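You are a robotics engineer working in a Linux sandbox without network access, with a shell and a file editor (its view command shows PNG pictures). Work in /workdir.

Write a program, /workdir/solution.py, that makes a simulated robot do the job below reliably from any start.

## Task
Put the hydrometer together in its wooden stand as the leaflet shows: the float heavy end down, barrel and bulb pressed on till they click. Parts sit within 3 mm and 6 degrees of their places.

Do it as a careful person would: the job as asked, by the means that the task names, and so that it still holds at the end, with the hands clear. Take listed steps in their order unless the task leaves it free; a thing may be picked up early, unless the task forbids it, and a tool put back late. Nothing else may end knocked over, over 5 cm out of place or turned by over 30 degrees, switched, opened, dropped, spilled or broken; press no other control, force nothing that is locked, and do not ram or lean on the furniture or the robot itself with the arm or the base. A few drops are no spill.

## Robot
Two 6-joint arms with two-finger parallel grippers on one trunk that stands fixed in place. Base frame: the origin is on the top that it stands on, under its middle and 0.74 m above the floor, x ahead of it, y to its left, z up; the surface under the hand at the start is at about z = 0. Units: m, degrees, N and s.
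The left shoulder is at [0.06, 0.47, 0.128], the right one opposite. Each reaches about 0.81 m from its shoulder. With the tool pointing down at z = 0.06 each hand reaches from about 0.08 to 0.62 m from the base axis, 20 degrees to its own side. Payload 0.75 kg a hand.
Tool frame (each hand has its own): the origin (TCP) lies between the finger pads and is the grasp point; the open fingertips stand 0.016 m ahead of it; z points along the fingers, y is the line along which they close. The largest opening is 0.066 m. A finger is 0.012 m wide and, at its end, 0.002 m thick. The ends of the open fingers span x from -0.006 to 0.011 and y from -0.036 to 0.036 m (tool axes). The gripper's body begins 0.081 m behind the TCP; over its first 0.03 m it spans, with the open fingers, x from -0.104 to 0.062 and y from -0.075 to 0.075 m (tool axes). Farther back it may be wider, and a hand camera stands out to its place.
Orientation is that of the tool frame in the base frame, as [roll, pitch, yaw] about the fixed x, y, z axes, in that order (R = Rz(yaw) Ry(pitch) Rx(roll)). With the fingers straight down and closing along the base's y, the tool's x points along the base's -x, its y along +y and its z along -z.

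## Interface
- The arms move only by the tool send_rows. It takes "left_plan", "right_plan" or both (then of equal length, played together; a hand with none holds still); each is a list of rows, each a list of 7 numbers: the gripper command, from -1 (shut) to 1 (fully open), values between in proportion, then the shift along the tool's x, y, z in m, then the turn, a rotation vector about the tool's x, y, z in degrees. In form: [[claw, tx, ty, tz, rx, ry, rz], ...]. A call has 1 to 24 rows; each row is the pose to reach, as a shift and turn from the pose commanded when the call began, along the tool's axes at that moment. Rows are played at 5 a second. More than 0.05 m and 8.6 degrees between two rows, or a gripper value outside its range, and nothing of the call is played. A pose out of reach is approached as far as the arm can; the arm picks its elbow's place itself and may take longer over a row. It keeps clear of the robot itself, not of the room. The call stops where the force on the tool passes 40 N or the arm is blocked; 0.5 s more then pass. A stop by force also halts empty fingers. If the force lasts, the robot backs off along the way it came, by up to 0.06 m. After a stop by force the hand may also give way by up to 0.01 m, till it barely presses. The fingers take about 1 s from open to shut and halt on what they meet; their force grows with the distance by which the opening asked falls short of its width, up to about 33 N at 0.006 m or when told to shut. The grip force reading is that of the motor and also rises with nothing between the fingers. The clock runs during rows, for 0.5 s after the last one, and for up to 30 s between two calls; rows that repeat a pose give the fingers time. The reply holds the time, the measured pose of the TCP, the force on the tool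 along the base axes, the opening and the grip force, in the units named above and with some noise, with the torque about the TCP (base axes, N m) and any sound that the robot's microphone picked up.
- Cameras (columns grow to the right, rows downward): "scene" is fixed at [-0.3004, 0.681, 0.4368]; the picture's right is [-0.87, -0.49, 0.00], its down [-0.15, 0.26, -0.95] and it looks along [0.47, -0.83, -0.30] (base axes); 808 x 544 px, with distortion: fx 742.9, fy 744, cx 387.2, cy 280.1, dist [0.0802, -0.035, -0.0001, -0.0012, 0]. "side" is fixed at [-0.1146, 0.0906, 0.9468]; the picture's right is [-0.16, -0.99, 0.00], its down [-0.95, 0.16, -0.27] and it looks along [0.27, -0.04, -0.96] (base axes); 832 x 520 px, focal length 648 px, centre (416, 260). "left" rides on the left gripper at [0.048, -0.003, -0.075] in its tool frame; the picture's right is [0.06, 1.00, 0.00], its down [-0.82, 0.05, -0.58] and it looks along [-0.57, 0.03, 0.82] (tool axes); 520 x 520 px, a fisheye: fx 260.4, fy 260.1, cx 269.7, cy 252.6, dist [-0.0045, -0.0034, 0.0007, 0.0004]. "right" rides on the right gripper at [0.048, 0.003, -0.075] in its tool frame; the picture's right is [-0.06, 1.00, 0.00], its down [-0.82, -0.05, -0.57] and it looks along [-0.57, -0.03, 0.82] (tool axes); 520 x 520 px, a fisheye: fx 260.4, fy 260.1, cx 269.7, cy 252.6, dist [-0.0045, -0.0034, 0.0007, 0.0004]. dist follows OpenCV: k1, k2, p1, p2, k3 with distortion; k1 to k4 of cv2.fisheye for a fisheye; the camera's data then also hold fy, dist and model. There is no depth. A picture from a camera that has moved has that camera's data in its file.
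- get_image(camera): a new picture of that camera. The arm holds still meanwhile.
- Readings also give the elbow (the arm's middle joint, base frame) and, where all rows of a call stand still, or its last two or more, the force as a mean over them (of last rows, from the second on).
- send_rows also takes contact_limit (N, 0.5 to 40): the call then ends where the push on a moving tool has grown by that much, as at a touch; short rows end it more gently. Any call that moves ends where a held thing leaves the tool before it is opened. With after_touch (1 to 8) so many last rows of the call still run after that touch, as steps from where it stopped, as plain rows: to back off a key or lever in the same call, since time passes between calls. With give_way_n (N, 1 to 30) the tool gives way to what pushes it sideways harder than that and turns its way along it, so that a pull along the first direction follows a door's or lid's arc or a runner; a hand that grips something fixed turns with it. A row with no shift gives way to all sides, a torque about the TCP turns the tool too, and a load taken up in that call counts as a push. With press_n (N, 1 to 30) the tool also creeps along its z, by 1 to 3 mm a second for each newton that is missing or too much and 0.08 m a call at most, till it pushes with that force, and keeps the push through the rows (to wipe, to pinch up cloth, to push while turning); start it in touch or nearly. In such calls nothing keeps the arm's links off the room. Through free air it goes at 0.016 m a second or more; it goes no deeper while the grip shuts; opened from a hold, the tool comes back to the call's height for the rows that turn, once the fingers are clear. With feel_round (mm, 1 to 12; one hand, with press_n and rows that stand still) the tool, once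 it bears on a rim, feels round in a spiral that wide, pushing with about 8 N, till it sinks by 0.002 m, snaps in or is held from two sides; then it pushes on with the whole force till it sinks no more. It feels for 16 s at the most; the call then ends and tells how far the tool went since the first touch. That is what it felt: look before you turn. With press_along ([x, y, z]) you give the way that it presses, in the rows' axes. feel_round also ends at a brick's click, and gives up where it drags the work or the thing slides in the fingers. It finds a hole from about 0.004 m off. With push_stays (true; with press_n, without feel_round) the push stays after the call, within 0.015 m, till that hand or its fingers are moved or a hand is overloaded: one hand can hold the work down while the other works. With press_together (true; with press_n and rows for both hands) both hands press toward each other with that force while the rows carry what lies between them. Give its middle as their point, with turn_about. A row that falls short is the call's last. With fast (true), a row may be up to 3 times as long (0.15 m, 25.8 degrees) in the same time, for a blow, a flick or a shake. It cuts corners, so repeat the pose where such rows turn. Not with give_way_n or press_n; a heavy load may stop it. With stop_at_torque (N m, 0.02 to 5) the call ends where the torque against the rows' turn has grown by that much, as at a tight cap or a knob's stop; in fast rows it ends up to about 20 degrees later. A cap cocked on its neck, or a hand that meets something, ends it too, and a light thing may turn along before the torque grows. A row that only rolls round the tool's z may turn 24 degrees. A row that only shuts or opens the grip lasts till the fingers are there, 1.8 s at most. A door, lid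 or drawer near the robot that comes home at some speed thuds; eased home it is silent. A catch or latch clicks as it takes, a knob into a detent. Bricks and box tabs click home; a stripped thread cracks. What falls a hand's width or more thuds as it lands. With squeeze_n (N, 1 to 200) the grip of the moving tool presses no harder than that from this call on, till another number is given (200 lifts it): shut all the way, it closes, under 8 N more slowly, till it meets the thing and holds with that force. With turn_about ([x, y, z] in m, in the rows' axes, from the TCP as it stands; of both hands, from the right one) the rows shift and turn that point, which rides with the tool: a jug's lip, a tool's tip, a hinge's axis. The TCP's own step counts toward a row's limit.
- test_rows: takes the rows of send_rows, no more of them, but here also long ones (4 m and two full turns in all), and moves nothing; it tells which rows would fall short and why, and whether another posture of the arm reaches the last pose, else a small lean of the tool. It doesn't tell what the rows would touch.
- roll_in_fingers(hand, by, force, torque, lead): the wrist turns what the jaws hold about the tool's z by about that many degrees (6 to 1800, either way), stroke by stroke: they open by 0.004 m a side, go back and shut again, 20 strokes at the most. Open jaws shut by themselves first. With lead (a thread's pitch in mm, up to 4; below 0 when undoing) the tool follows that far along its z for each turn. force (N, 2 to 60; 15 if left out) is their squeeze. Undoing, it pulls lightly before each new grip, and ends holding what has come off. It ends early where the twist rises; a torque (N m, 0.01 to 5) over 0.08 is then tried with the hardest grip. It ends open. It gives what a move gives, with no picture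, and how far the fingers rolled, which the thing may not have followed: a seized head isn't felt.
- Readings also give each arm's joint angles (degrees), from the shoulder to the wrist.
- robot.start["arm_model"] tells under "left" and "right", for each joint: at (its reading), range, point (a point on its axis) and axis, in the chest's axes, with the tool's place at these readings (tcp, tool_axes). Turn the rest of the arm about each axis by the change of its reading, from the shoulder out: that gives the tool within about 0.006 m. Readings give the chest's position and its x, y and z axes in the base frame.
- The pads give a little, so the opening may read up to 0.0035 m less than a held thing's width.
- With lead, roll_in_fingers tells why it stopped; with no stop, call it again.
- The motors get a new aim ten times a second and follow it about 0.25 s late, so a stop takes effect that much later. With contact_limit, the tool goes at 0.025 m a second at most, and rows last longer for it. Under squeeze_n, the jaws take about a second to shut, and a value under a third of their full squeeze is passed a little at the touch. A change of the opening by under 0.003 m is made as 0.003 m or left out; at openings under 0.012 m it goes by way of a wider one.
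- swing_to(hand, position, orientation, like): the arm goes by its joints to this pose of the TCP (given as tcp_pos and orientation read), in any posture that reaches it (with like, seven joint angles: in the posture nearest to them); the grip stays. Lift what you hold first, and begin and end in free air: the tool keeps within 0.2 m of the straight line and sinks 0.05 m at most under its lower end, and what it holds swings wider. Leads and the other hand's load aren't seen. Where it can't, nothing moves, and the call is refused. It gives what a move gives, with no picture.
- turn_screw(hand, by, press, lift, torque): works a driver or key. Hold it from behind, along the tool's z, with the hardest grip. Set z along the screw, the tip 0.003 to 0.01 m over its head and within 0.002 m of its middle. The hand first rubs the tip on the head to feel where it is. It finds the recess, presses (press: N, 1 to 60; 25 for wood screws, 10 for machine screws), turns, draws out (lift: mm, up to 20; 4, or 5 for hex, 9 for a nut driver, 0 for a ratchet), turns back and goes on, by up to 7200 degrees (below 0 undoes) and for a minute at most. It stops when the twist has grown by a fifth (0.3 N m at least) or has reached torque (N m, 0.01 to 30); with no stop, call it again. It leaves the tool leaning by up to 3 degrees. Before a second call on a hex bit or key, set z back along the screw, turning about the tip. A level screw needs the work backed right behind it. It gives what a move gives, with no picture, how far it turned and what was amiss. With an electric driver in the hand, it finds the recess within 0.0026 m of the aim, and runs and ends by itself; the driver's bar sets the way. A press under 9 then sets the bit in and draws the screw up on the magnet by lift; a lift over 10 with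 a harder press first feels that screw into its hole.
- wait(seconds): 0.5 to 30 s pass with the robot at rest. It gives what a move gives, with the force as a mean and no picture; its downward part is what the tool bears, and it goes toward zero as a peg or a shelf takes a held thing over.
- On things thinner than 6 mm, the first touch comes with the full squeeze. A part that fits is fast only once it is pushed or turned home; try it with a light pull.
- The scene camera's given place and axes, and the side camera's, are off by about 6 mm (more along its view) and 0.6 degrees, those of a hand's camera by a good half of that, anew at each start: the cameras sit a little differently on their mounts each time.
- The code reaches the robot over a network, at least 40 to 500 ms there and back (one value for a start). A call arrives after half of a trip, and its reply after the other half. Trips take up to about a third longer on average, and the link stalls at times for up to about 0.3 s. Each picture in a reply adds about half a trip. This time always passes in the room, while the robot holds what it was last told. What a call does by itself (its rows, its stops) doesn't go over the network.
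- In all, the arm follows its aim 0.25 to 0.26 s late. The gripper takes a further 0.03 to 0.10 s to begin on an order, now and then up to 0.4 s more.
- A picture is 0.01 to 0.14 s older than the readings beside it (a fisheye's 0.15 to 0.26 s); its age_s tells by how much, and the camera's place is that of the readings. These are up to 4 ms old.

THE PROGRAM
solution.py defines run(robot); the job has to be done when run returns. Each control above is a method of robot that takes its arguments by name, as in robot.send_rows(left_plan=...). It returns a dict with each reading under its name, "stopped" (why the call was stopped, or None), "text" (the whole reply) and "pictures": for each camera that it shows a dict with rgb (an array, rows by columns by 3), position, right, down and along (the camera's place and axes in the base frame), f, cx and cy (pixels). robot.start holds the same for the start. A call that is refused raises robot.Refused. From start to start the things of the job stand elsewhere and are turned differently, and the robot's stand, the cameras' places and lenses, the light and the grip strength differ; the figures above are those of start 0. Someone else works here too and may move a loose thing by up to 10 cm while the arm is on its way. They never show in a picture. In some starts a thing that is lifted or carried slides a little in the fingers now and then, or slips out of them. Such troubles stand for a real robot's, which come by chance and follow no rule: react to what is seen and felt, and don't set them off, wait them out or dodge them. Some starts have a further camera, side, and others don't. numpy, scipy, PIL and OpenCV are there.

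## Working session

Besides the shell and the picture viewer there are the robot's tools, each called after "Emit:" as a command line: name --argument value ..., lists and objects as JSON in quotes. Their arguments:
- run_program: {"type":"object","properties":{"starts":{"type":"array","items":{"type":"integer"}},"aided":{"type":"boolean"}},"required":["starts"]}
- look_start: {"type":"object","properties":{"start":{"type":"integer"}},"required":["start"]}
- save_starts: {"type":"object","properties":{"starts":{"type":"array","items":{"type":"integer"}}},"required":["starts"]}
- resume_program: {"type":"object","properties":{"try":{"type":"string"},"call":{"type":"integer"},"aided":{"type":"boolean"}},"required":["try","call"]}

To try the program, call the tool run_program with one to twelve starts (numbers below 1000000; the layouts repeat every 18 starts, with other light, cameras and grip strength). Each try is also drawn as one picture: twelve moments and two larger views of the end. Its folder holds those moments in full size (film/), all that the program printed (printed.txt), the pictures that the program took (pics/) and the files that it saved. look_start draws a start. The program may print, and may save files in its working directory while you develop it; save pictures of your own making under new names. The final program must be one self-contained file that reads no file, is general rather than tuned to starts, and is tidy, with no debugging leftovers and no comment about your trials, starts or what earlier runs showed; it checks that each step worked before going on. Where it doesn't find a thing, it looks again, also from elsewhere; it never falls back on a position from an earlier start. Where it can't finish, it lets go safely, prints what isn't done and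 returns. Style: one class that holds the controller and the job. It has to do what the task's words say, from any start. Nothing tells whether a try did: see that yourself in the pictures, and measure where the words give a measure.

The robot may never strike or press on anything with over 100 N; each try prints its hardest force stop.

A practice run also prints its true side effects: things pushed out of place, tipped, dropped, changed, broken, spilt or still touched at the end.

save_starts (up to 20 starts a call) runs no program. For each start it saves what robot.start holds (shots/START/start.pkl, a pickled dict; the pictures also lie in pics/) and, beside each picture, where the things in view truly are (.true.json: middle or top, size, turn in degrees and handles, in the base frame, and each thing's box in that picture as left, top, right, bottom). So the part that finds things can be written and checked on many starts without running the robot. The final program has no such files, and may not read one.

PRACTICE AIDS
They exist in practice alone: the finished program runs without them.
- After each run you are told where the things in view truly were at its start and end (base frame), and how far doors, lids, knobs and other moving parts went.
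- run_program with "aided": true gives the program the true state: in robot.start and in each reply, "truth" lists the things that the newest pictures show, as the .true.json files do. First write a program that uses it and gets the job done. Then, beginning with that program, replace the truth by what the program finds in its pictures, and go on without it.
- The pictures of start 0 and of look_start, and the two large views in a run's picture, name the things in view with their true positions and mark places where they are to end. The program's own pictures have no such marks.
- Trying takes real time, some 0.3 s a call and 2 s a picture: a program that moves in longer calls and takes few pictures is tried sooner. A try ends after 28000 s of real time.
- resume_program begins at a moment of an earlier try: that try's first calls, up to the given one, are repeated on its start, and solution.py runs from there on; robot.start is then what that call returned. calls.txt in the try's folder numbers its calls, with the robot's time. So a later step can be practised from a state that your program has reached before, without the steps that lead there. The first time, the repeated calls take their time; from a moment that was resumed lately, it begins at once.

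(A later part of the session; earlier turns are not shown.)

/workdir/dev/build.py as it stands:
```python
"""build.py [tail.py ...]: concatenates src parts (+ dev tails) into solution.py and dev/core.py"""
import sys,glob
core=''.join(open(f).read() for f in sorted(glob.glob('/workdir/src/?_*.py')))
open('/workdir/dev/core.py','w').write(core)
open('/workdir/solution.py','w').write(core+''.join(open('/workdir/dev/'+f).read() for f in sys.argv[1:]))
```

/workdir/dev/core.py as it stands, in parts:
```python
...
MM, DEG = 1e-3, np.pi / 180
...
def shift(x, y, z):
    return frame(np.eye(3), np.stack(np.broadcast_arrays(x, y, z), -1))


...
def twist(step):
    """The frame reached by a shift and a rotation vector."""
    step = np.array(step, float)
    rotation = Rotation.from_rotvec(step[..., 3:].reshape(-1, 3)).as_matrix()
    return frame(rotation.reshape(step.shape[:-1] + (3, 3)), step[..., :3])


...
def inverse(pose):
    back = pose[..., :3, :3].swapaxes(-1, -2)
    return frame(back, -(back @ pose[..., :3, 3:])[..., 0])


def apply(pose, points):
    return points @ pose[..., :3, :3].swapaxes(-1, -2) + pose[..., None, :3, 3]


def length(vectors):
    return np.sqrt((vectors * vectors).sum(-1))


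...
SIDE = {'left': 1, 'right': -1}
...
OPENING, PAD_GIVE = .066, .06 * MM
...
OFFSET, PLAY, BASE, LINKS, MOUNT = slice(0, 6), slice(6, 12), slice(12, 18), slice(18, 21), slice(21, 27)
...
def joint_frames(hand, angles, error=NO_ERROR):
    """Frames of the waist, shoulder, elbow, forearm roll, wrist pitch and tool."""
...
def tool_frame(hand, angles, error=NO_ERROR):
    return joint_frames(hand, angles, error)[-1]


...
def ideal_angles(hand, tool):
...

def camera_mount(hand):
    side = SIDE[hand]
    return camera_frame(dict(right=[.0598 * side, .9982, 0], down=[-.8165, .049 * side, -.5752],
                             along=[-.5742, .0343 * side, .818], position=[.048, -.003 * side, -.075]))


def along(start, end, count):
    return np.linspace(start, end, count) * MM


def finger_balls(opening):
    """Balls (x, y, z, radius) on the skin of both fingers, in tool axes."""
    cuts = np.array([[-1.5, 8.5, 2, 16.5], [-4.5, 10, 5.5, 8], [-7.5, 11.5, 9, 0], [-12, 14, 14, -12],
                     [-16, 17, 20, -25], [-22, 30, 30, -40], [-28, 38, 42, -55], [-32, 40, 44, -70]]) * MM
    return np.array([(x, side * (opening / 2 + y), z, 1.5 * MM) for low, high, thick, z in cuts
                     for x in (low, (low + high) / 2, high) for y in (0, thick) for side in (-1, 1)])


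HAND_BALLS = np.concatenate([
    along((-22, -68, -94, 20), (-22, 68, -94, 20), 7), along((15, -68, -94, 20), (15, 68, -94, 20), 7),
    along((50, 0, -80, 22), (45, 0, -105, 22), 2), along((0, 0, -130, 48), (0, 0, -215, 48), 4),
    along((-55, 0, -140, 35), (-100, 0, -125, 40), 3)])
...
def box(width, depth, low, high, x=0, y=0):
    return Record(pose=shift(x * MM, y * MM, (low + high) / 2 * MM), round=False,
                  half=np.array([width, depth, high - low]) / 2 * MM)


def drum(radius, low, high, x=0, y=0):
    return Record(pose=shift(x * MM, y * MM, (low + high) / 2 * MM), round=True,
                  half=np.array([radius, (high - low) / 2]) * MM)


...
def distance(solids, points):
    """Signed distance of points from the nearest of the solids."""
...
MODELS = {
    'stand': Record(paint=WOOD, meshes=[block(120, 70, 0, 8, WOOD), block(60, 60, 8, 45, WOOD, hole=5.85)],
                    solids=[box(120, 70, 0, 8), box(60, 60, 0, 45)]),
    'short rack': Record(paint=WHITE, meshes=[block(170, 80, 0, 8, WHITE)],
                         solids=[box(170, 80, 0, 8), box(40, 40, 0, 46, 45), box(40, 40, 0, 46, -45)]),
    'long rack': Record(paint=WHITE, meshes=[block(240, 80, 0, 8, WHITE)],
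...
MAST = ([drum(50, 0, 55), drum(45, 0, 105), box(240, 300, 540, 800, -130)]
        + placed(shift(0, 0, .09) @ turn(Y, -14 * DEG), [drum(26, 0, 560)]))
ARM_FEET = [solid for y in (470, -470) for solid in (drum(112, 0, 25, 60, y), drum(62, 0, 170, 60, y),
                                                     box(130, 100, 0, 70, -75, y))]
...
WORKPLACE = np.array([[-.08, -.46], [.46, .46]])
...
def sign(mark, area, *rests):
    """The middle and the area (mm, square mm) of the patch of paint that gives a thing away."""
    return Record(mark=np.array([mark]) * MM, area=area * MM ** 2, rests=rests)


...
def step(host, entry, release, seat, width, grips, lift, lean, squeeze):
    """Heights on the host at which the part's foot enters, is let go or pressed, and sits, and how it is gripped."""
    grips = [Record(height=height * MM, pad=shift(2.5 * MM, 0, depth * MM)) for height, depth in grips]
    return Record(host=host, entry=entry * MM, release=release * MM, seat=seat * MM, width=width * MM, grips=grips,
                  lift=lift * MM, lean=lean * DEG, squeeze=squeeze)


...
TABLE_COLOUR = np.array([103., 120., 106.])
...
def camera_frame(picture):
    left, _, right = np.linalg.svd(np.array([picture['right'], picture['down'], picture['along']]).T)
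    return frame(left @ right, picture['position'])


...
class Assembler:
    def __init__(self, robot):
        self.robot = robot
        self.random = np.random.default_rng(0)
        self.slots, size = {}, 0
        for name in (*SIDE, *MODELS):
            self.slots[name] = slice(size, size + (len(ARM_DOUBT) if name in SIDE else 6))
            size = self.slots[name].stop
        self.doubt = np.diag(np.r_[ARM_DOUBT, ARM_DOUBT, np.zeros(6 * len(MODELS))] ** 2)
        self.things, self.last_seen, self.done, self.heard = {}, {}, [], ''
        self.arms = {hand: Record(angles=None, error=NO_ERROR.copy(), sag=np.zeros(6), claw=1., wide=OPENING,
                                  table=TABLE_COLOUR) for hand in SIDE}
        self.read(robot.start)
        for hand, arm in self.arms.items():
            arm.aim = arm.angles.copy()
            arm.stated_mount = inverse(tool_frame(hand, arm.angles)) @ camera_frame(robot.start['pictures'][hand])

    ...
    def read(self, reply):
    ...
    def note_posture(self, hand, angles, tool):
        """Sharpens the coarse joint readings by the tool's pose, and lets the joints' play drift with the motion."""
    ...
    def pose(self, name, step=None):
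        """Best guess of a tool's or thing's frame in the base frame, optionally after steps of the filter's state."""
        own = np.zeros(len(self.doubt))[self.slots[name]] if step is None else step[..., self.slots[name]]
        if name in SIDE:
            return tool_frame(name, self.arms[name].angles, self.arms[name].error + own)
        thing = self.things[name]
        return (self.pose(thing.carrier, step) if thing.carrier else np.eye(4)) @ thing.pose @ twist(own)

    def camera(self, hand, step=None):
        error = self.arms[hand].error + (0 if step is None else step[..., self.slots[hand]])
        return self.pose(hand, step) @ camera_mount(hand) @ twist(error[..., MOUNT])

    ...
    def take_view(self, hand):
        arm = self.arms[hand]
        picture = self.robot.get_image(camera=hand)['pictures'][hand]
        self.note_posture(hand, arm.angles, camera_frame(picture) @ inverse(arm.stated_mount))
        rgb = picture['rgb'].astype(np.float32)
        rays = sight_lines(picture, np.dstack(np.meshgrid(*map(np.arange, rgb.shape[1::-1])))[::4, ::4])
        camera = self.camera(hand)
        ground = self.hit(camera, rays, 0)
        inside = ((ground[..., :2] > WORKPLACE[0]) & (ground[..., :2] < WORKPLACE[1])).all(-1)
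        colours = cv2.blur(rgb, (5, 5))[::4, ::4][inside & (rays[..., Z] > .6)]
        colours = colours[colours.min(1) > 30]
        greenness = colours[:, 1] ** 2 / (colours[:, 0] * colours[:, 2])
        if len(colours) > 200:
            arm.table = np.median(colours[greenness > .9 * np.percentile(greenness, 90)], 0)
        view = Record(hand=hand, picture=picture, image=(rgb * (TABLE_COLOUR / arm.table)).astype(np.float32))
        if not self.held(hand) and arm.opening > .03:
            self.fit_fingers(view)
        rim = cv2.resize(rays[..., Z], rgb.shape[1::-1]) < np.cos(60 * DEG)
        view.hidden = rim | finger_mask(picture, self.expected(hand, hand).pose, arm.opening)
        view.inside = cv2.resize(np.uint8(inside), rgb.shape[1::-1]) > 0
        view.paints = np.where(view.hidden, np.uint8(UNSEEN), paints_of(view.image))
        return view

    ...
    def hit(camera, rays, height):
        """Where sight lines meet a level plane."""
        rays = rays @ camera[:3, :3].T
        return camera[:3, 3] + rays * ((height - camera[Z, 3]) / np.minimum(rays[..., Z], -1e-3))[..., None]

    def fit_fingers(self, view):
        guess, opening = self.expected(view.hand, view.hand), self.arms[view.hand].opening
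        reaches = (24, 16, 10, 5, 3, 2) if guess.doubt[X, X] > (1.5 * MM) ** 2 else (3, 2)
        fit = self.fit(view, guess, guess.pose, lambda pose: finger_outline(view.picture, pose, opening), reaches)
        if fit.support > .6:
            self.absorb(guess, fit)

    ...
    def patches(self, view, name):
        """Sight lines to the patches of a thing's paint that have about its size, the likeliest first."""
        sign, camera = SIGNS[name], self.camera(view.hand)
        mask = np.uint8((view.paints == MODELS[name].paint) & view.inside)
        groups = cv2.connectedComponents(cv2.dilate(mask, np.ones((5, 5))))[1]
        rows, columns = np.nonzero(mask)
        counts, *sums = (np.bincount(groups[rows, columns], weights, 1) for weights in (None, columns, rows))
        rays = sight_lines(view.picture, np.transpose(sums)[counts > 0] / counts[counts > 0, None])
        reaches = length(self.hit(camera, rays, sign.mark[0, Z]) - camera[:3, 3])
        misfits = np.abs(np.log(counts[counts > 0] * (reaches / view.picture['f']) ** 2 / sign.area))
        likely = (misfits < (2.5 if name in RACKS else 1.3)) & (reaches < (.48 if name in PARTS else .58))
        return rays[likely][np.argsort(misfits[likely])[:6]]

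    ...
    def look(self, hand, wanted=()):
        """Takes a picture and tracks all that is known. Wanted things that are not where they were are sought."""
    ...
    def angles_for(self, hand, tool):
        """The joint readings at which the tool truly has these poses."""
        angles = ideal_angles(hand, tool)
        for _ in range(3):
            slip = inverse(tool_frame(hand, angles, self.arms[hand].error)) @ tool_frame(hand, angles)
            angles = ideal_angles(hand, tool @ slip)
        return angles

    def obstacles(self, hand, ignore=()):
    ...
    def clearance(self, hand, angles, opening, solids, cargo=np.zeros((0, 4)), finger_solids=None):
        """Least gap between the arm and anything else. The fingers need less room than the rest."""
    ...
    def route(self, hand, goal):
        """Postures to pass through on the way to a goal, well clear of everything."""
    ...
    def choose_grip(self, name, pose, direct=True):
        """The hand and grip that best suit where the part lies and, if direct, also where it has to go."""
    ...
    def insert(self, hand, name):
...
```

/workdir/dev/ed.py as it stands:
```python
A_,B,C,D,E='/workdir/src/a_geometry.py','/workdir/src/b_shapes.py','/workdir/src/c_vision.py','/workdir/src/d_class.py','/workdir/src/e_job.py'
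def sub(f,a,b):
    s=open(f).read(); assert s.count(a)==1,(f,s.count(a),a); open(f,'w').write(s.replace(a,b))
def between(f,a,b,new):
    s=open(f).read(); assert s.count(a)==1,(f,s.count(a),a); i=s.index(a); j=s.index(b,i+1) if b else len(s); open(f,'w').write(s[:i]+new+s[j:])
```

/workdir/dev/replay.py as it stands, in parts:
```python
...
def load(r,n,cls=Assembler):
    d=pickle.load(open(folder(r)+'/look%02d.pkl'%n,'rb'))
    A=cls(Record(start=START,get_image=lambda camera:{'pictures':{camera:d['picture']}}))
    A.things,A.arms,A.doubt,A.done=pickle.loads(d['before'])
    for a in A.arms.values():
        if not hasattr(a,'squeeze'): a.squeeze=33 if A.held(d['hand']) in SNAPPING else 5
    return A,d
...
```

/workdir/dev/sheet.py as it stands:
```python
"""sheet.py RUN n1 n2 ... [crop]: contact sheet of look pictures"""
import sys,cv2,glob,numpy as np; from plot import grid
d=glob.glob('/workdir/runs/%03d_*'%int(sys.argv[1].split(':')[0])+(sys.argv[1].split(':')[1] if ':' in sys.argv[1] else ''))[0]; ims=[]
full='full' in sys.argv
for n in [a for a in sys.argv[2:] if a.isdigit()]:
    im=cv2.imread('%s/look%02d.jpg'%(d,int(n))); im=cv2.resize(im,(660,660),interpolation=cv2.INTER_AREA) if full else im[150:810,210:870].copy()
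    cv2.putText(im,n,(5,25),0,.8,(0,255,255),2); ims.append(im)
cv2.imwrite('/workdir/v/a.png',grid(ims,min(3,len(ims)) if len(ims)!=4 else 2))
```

```bash
cd /workdir; cat > dev/reach2.py <<'EOF'
import sys,glob,pickle,re; sys.path.insert(0,'/workdir/dev')
from core import *
np.set_printoptions(precision=0,suppress=True,linewidth=200)
ok,bad=pickle.load(open('/workdir/dev/reach.pkl','rb'))
def info(h,T):
    q=ideal_angles(h,T); fr=joint_frames(h,q)
    balls=np.r_[HAND_BALLS,finger_balls(OPENING)]
    c=apply(T,balls[:,:3])
    d=length(c[:,:2]-(.06,.47*SIDE[h]))-balls[:,3]; d=np.where(c[:,2]<.2,d,9); i=d.argmin()
    u=apply(inverse(fr[1]),c); du=length(u[:,:2])-balls[:,3]; du=np.where((u[:,2]>0)&(u[:,2]<.32),du,9); j=du.argmin()
    m=distance(MAST,c)-balls[:,3]
    return 'axis %4.0f ball %s z %4.0f | upper %4.0f ball %s u %s | mast %.0f'%(d[i]/MM,balls[i]/MM,c[i,2]/MM,du[j]/MM,balls[j]/MM,u[j]/MM,m.min()/MM)
for h,T,q,own,s in sorted(bad,key=lambda b:b[4]):
    if s<.05: print(h[0],'%.0f'%(s/MM),info(h,T@shift(0,0,-s)))
EOF
python dev/reach2.py
```

```text
r 4 axis   86 ball [-2. 35. 16.  2.] z   99 | upper   90 ball [-16.  53. -25.   2.] u [90. 19.  0.] | mast 190
r 5 axis   92 ball [-28.  75. -55.   2.] z  159 | upper   95 ball [-22.  63. -40.   2.] u [95. 14.  2.] | mast 280
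l 7 axis   95 ball [ -2. -35.  16.   2.] z   92 | upper  111 ball [-28. -75. -55.   2.] u [107.  33.  14.] | mast 297
l 10 axis   78 ball [ 15. -68. -94.  20.] z  136 | upper  125 ball [   0.    0. -187.   48.] u [173.  -5.  13.] | mast 327
l 10 axis   75 ball [ 15. -68. -94.  20.] z  129 | upper   79 ball [-22. -68. -94.  20.] u [ 86. -48.  20.] | mast 325
l 10 axis  116 ball [ -2. -35.  16.   2.] z   84 | upper  123 ball [-28. -75. -55.   2.] u [121.  25.  12.] | mast 270
r 10 axis   96 ball [-28.  75. -55.   2.] z  127 | upper  103 ball [-22.  68. -94.  20.] u [123.  -3.   2.] | mast 353
l 11 axis   79 ball [ 38. -75. -55.   2.] z   93 | upper   86 ball [ 15. -68. -94.  20.] u [101. -31.   9.] | mast 185
l 11 axis  117 ball [ -2. -35.  16.   2.] z   74 | upper  134 ball [-100.    0. -125.   40.] u [171. -32. 129.] | mast 278
r 11 axis   78 ball [ 15.  68. -94.  20.] z  108 | upper  136 ball [   0.    0. -187.   48.] u [184.   8.  20.] | mast 193
l 13 axis  104 ball [-28. -75. -55.   2.] z   88 | upper  116 ball [-100.    0. -125.   40.] u [139. -69.  76.] | mast 365
r 13 axis   67 ball [-2. 35. 16.  2.] z  101 | upper   87 ball [-16.  53. -25.   2.] u [88. -9.  5.] | mast 202
r 13 axis  113 ball [12. 42.  0.  2.] z   50 | upper  117 ball [-28.  75. -55.   2.] u [117.  20.  26.] | mast 151
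l 14 axis  112 ball [ -2. -35.  16.   2.] z   52 | upper  104 ball [-100.    0. -125.   40.] u [142. -27.  89.] | mast 319
l 15 axis  112 ball [ -2. -35.  16.   2.] z   47 | upper  144 ball [-100.    0. -125.   40.] u [180. -38. 135.] | mast 343
r 18 axis   96 ball [-28.  75. -55.   2.] z  126 | upper   94 ball [-28.  75. -55.   2.] u [89. 37. 16.] | mast 161
r 19 axis  118 ball [-2. 35. 16.  2.] z   60 | upper  144 ball [-12.  47. -12.   2.] u [145.  -2.   7.] | mast 289
r 19 axis   82 ball [-22.  68. -94.  20.] z  154 | upper  148 ball [   0.    0. -158.   48.] u [196.   8.   8.] | mast 235
r 20 axis   67 ball [-28.  75. -55.   2.] z  165 | upper   73 ball [-28.  75. -55.   2.] u [70. 25. 22.] | mast 255
l 22 axis  113 ball [ -2. -35.  16.   2.] z   46 | upper  116 ball [-100.    0. -125.   40.] u [149. -48.  95.] | mast 372
r 24 axis   76 ball [-12.  47. -12.   2.] z  120 | upper   91 ball [-100.    0. -125.   40.] u [123.  44.  92.] | mast 318
r 24 axis   73 ball [-32.  77. -70.   2.] z  182 | upper   90 ball [-32.  77. -70.   2.] u [89. 20. 11.] | mast 302
l 25 axis   91 ball [  5. -75. -55.   2.] z  139 | upper   91 ball [  5. -75. -55.   2.] u [ 91. -17.   9.] | mast 259
l 25 axis   84 ball [-100.    0. -125.   40.] z  199 | upper   95 ball [-100.    0. -125.   40.] u [123. -54.  47.] | mast 225
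l 25 axis   86 ball [-28. -75. -55.   2.] z  165 | upper  102 ball [-32. -77. -70.   2.] u [100.  26.  11.] | mast 278
r 25 axis   79 ball [-22.  68. -94.  20.] z  159 | upper  136 ball [-100.    0. -125.   40.] u [145. 100.  51.] | mast 192
r 25 axis   73 ball [-2. 35. 16.  2.] z   98 | upper   85 ball [-16.  53. -25.   2.] u [86. 11.  4.] | mast 354
r 28 axis  112 ball [ 30.  63. -40.   2.] z   60 | upper  113 ball [-28.  75. -55.   2.] u [111.  31.  48.] | mast 347
l 29 axis   61 ball [ 15. -68. -94.  20.] z  151 | upper  130 ball [   0.    0. -187.   48.] u [178.  -6.  17.] | mast 372
r 29 axis   98 ball [-22.  68. -94.  20.] z  140 | upper  121 ball [-100.    0. -125.   40.] u [136.  87.  33.] | mast 290
l 32 axis   79 ball [-28. -75. -55.   2.] z  176 | upper   90 ball [-28. -75. -55.   2.] u [ 83. -37.  21.] | mast 198
r 35 axis  104 ball [-8. 42.  0.  2.] z   89 | upper  106 ball [-28.  75. -55.   2.] u [108.  -9.   4.] | mast 191
l 36 axis   79 ball [-22. -68. -94.  20.] z  134 | upper   79 ball [-22. -68. -94.  20.] u [ 80. -58.  10.] | mast 192
r 36 axis   92 ball [-22.  68. -94.  20.] z  151 | upper   85 ball [-100.    0. -125.   40.] u [108.  62.  39.] | mast 196
l 39 axis  113 ball [ -2. -35.  16.   2.] z   94 | upper  119 ball [ -4. -38.   8.   2.] u [111. -46.   2.] | mast 296
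l 39 axis   90 ball [-22. -68. -94.  20.] z  125 | upper  129 ball [-100.    0. -125.   40.] u [138. -98.  65.] | mast 213
l 40 axis   90 ball [-22. -68. -94.  20.] z  158 | upper  102 ball [-100.    0. -125.   40.] u [121. -74.  45.] | mast 340
r 40 axis  105 ball [ 8. 35. 16.  2.] z   72 | upper  116 ball [-2. 35. 16.  2.] u [110.  41.   5.] | mast 201
l 41 axis   64 ball [ 15. -68. -94.  20.] z  135 | upper   89 ball [-22. -68. -94.  20.] u [ 69. -84.   5.] | mast 219
l 45 axis   66 ball [ 40. -77. -70.   2.] z  163 | upper  149 ball [   0.    0. -158.   48.] u [197.  -0.  13.] | mast 303
r 45 axis   99 ball [-2. 35. 16.  2.] z   93 | upper  107 ball [-22.  63. -40.   2.] u [109.   4.  12.] | mast 228
l 46 axis   83 ball [-22. -68. -94.  20.] z  154 | upper   86 ball [-22. -68. -94.  20.] u [ 93. -51.   0.] | mast 360
r 46 axis  112 ball [-2. 35. 16.  2.] z   89 | upper  129 ball [-16.  53. -25.   2.] u [130.   3.  10.] | mast 344
r 46 axis   83 ball [-28.  75. -55.   2.] z  156 | upper   84 ball [-28.  75. -55.   2.] u [84. 18. 26.] | mast 253
l 49 axis  104 ball [ -2. -35.  16.   2.] z   65 | upper  129 ball [-16. -53. -25.   2.] u [130.  -2.   2.] | mast 162
r 49 axis  104 ball [-2. 33. 16.  2.] z   91 | upper  108 ball [-100.    0. -125.   40.] u [143.  40.  93.] | mast 216
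```

```bash
cd /workdir; cat > dev/reach3.py <<'EOF'
import sys,glob,pickle,re,itertools; sys.path.insert(0,'/workdir/dev')
from core import *
ok,bad=pickle.load(open('/workdir/dev/reach.pkl','rb'))
balls=np.r_[HAND_BALLS+[0,0,0,4*MM],finger_balls(OPENING)]
def cen(h,T): return apply(T,balls[:,:3])*(1,SIDE[h],1)-(.06,.47,0)
OK=np.array([cen(h,T) for h,T,*_ in ok]); BAD=np.array([cen(h,T@shift(0,0,-s)) for h,T,q,own,s in bad if s<.05]); FULL=np.array([cen(h,T) for h,T,q,own,s in bad])
res=[]
for kind in 'drum','box':
  for R1,H1,R2,H2 in itertools.product(range(90,135,5),range(60,121,10),(62,72,82,92),(150,170,190)):
    S=[drum(R1,0,H1) if kind=='drum' else box(2*R1,2*R1,0,H1),drum(R2,0,H2)]
    g=lambda C:(distance(S,C)-balls[:,3]).min(-1)
    b=g(BAD); o=g(OK); m=np.percentile(b,95)
    res.append(((o<m).mean(),kind,R1,H1,R2,H2,m/MM,b.std()/MM,b.max()/MM))
for r in sorted(res)[:12]: print(r)
EOF
python dev/reach3.py
```

```text
(np.float64(0.14745308310991956), 'drum', 105, 80, 62, 150, np.float64(11.748872943222523), np.float64(5.619003831676841), np.float64(12.782412827014923))
(np.float64(0.14745308310991956), 'drum', 115, 90, 62, 150, np.float64(1.5554421246051788), np.float64(5.210923043081694), np.float64(2.7824074625968933))
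(np.float64(0.15281501340482573), 'drum', 115, 90, 62, 170, np.float64(1.5554421246051788), np.float64(5.211013273508355), np.float64(2.7824074625968933))
(np.float64(0.15281501340482573), 'drum', 125, 100, 62, 150, np.float64(-8.444555789232254), np.float64(5.333856627220128), np.float64(-7.217590451240539))
(np.float64(0.15281501340482573), 'drum', 125, 100, 62, 170, np.float64(-8.444555789232254), np.float64(5.333856627220128), np.float64(-7.217590451240539))
(np.float64(0.15281501340482573), 'drum', 130, 100, 62, 150, np.float64(-10.836963295936584), np.float64(5.807368724712349), np.float64(-9.828087627887726))
(np.float64(0.15281501340482573), 'drum', 130, 100, 62, 170, np.float64(-10.836963295936584), np.float64(5.807368724712349), np.float64(-9.828087627887726))
(np.float64(0.15281501340482573), 'drum', 130, 100, 72, 150, np.float64(-10.836963295936584), np.float64(5.752598263192374), np.float64(-9.828087627887726))
(np.float64(0.1554959785522788), 'drum', 120, 90, 62, 150, np.float64(-0.8369653820991516), np.float64(5.736470766518636), np.float64(0.171910285949707))
(np.float64(0.1554959785522788), 'drum', 125, 100, 72, 150, np.float64(-8.444555789232254), np.float64(5.318940266136413), np.float64(-7.217590451240539))
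(np.float64(0.1581769436997319), 'drum', 130, 100, 62, 190, np.float64(-10.836963295936584), np.float64(5.807368724712349), np.float64(-9.828087627887726))
(np.float64(0.16085790884718498), 'drum', 110, 80, 62, 150, np.float64(9.163039982318878), np.float64(5.9390388705630786), np.float64(10.171915650367737))
```

```bash
cd /workdir; cat > /tmp/e1.py <<'EOF'
import sys; sys.path.insert(0,'/workdir/dev')
from ed import *
between(A_,'def camera_mount(hand):','def along(','')
sub(D,"arm.stated_mount = inverse(tool_frame(hand, arm.angles)) @ camera_frame(robot.start['pictures'][hand])",
      "arm.mount = inverse(tool_frame(hand, arm.angles)) @ camera_frame(robot.start['pictures'][hand])")
sub(D,"""        error = self.arms[hand].error + (0 if step is None else step[..., self.slots[hand]])
        return self.pose(hand, step) @ camera_mount(hand) @ twist(error[..., MOUNT])""",
"""        arm = self.arms[hand]
        error = arm.error + (0 if step is None else step[..., self.slots[hand]])
        return self.pose(hand, step) @ arm.mount @ twist(error[..., MOUNT])""")
sub(D,"        self.note_posture(hand, arm.angles, camera_frame(picture) @ inverse(arm.stated_mount))\n","")
sub(B,"drum(112, 0, 25, 60, y)","drum(122, 0, 95, 60, y)")
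EOF
python /tmp/e1.py; grep -n "camera_mount\|stated_mount" -r dev/*.py src | grep -v core.py | cut -c1-150
python - <<'EOF'
import re
s=open('/workdir/dev/replay.py').read()
s=s.replace("    for a in A.arms.values():\n","    for h,a in A.arms.items():\n        if not hasattr(a,'mount'): a.mount=camera_frame(dict(right=[.0598 * SIDE[h], .9982, 0], down=[-.8165, .049 * SIDE[h], -.5752], along=[-.5742, .0343 * SIDE[h], .818], position=[.048, -.003 * SIDE[h], -.075]))\n")
open('/workdir/dev/replay.py','w').write(s)
EOF
python dev/build.py; cd dev; python sheet.py 23:134 7 8 9 10
```

```text
dev/mount1.py:9:        e=untwist(inverse(a.stated_mount)@inverse(T)@C)
dev/mount1.py:10:        W=C[:3,3]-(T@a.stated_mount)[:3,3]
dev/mount1.py:12:    print({h:a.stated_mount[:3,3]/MM for h,a in arms.items()})
dev/mount2.py:10:        e=untwist(inverse(camera_mount(h))@inverse(T)@C)
dev/mount2.py:15:        W=np.array([C[:3,3]-(T@camera_mount(h))[:3,3] for T,C,e in r])
dev/mount3.py:10:        out+= [M[:3,3]/MM, M2[:3,3]/MM, untwist(inverse(camera_mount(h))@M)[3:]/DEG]
dev/mount3.py:15:        print(f[-10:],h,(inverse(T)@C)[:3,3]/MM,a.stated_mount[:3,3]/MM,a.angles/DEG)
```

View /workdir/v/a.png

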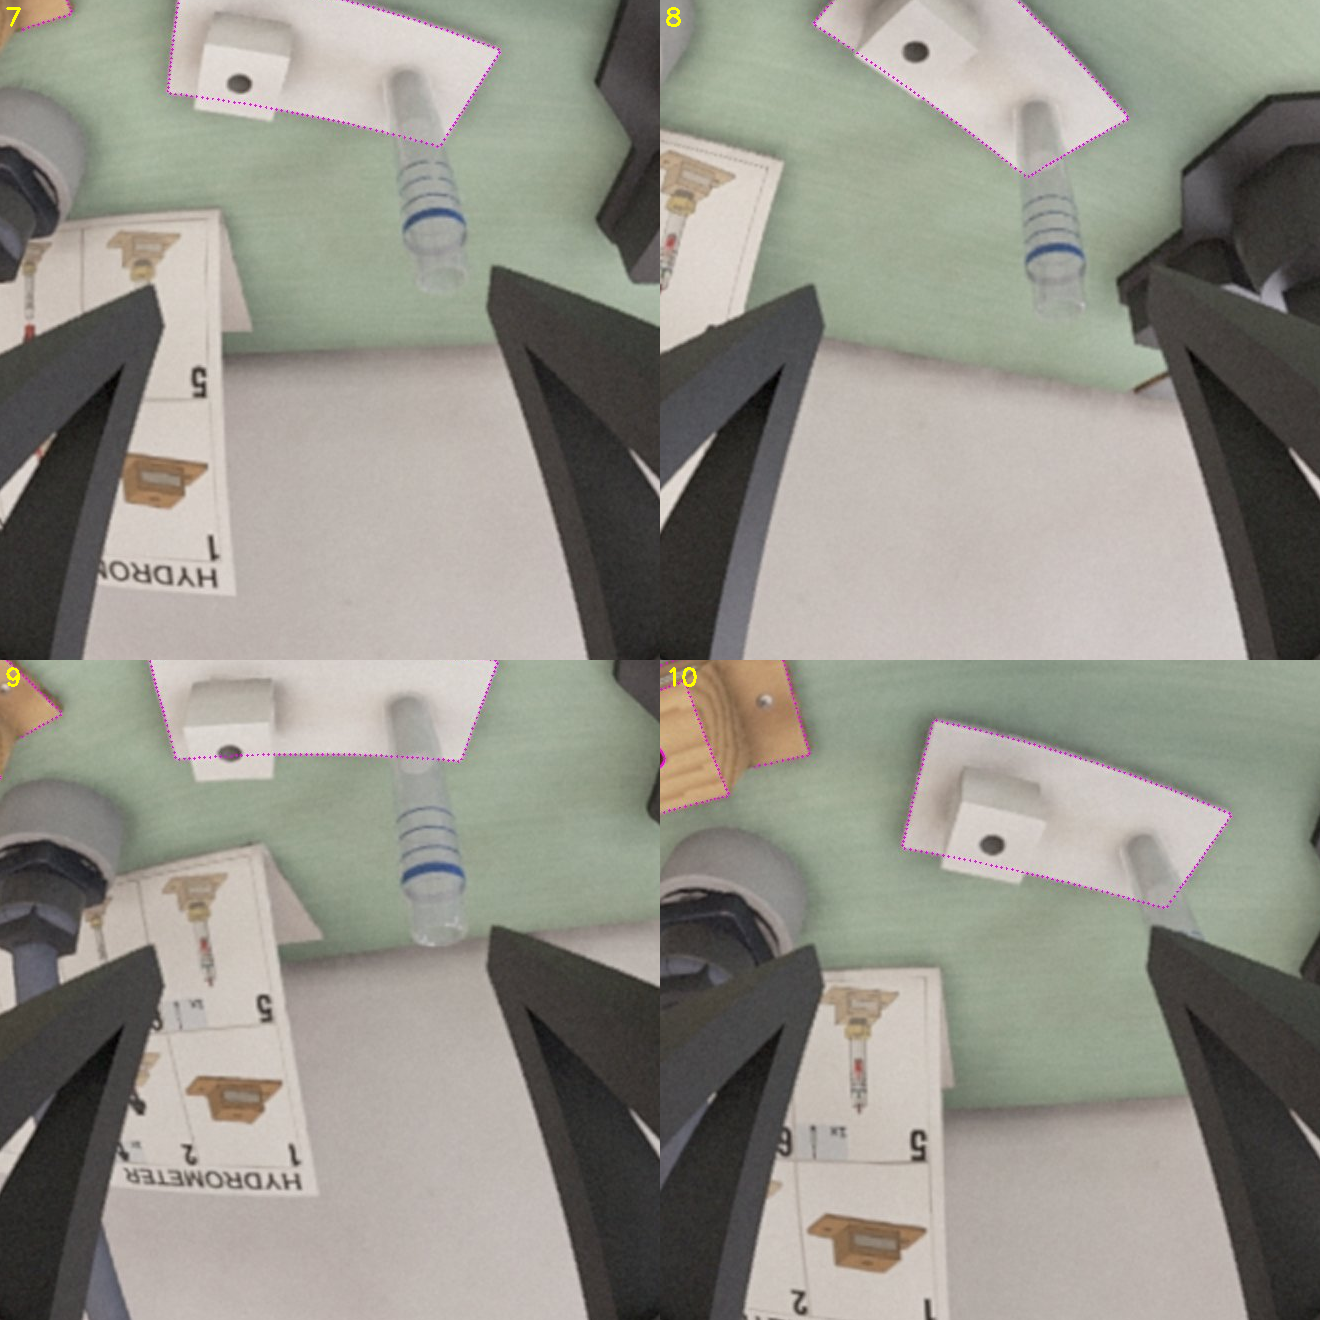

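```bash
cd /workdir; cat > /tmp/e1.py <<'EOF'
import sys; sys.path.insert(0,'/workdir/dev')
from ed import *
sub(D,"""        camera = self.camera(hand)
        ground = self.hit(camera, rays, 0)
        inside = ((ground[..., :2] > WORKPLACE[0]) & (ground[..., :2] < WORKPLACE[1])).all(-1)
        colours = cv2.blur(rgb, (5, 5))[::4, ::4][inside & (rays[..., Z] > .6)]""",
"""        colours = cv2.blur(rgb, (5, 5))[::4, ::4][self.over_workplace(hand, rays, 0) & (rays[..., Z] > .6)]""")
sub(D,"""        view = Record(hand=hand, picture=picture, image=(rgb * (TABLE_COLOUR / arm.table)).astype(np.float32))
""","""        image = (rgb * (TABLE_COLOUR / arm.table)).astype(np.float32)
        view = Record(hand=hand, picture=picture, rays=rays, image=image)
""")
sub(D,"        view.inside = cv2.resize(np.uint8(inside), rgb.shape[1::-1]) > 0\n","")
sub(D,"""    def fit_fingers(self, view):""","""    def over_workplace(self, hand, rays, height):
        spots = self.hit(self.camera(hand), rays, height)[..., :2]
        return ((spots > WORKPLACE[0]) & (spots < WORKPLACE[1])).all(-1)

    def fit_fingers(self, view):""")
sub(D,"""        mask = np.uint8((view.paints == MODELS[name].paint) & view.inside)
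""","""        inside = self.over_workplace(view.hand, view.rays, 0) | self.over_workplace(view.hand, view.rays, sign.mark[0, Z])
        mask = np.uint8(view.paints == MODELS[name].paint) & cv2.resize(np.uint8(inside), view.paints.shape[::-1])
""")
EOF
python /tmp/e1.py; python dev/build.py; cd dev; cat > /tmp/r1.py <<'EOF'
import sys; sys.path.insert(0,'/workdir/dev')
from replay import *
for n in (7,8,9):
    A,d=load('23:134',n); v=A.look(d['hand'],['barrel']); print(n,v.seen['barrel'],A.pose('barrel')[:3,3]/MM if 'barrel' in A.things else '')
import time
A,d=load('23:138',26); A.look(d['hand']); h='left'
c=A.choose_grip('collar',A.pose('collar')); print(c.cost,c.hand)
goal=A.angles_for(h,A.pose('collar')@c.grip@shift(0,0,-.05))
print(A.arms[h].angles/DEG,goal/DEG, A.clearance(h,np.array([A.arms[h].angles,goal]),A.arms[h].opening,A.obstacles(h))/MM)
A.arms[h].opening=c.opening
for i in range(6):
    t=time.time()
    try: print(np.array(A.route(h,goal))/DEG,time.time()-t)
    except Trouble as e: print(e,time.time()-t)
for n in A.things: print(n,A.pose(n)[:3,3]/MM)
EOF
python /tmp/r1.py
```

```text
7 True [  -0.7 -257.5    7.5]
8 True [   2.1 -257.6    7.7]
9 True [   2.3 -257.2    8.2]
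3.4310346259611304 left
[-68.4   8.1  78.1 -13.2  78.3  45.2] [-73.6  47.3  45.6  -5.2  92.5  34.2] [43.1  7.3]
there is no free way for the left arm 0.7259824275970459
there is no free way for the left arm 0.7928135395050049
[[-64.6   9.1  66.3 -15.7  89.7  45.7]
 [-75.2  50.3  26.1  -8.2 103.2  32.2]
 [-73.6  47.3  45.6  -5.2  92.5  34.2]] 0.7587571144104004
[[-67.6   7.9  79.1 -13.5  77.7  46.1]
 [-75.2  40.1  29.9  -9.4 103.2  32.5]
 [-73.6  47.3  45.6  -5.2  92.5  34.2]] 0.7381012439727783
[[-71.9   5.1  77.2 -12.2  81.3  40.8]
 [-75.2  49.1  22.9  -7.6 110.1  31. ]
 [-73.6  47.3  45.6  -5.2  92.5  34.2]] 0.7304778099060059
[[-69.8   7.8  77.1 -12.8  79.2  43.5]
 [-74.9  44.3  28.2  -7.1 105.4  32.4]
 [-73.6  47.3  45.6  -5.2  92.5  34.2]] 0.7246842384338379
stand [178.2  20.8   0. ]
long rack [  94.  -233.1    0. ]
short rack [278.1 249.7   0. ]
nozzle [178.7  20.2  10.3]
collar [187.5 -39.1   9. ]
bulb [ 313.5 -166.7   15.6]
leaflet [380.2 114.4   0. ]
barrel [178.9  20.1  57.2]
float [ 136.8 -159.8    9. ]
```

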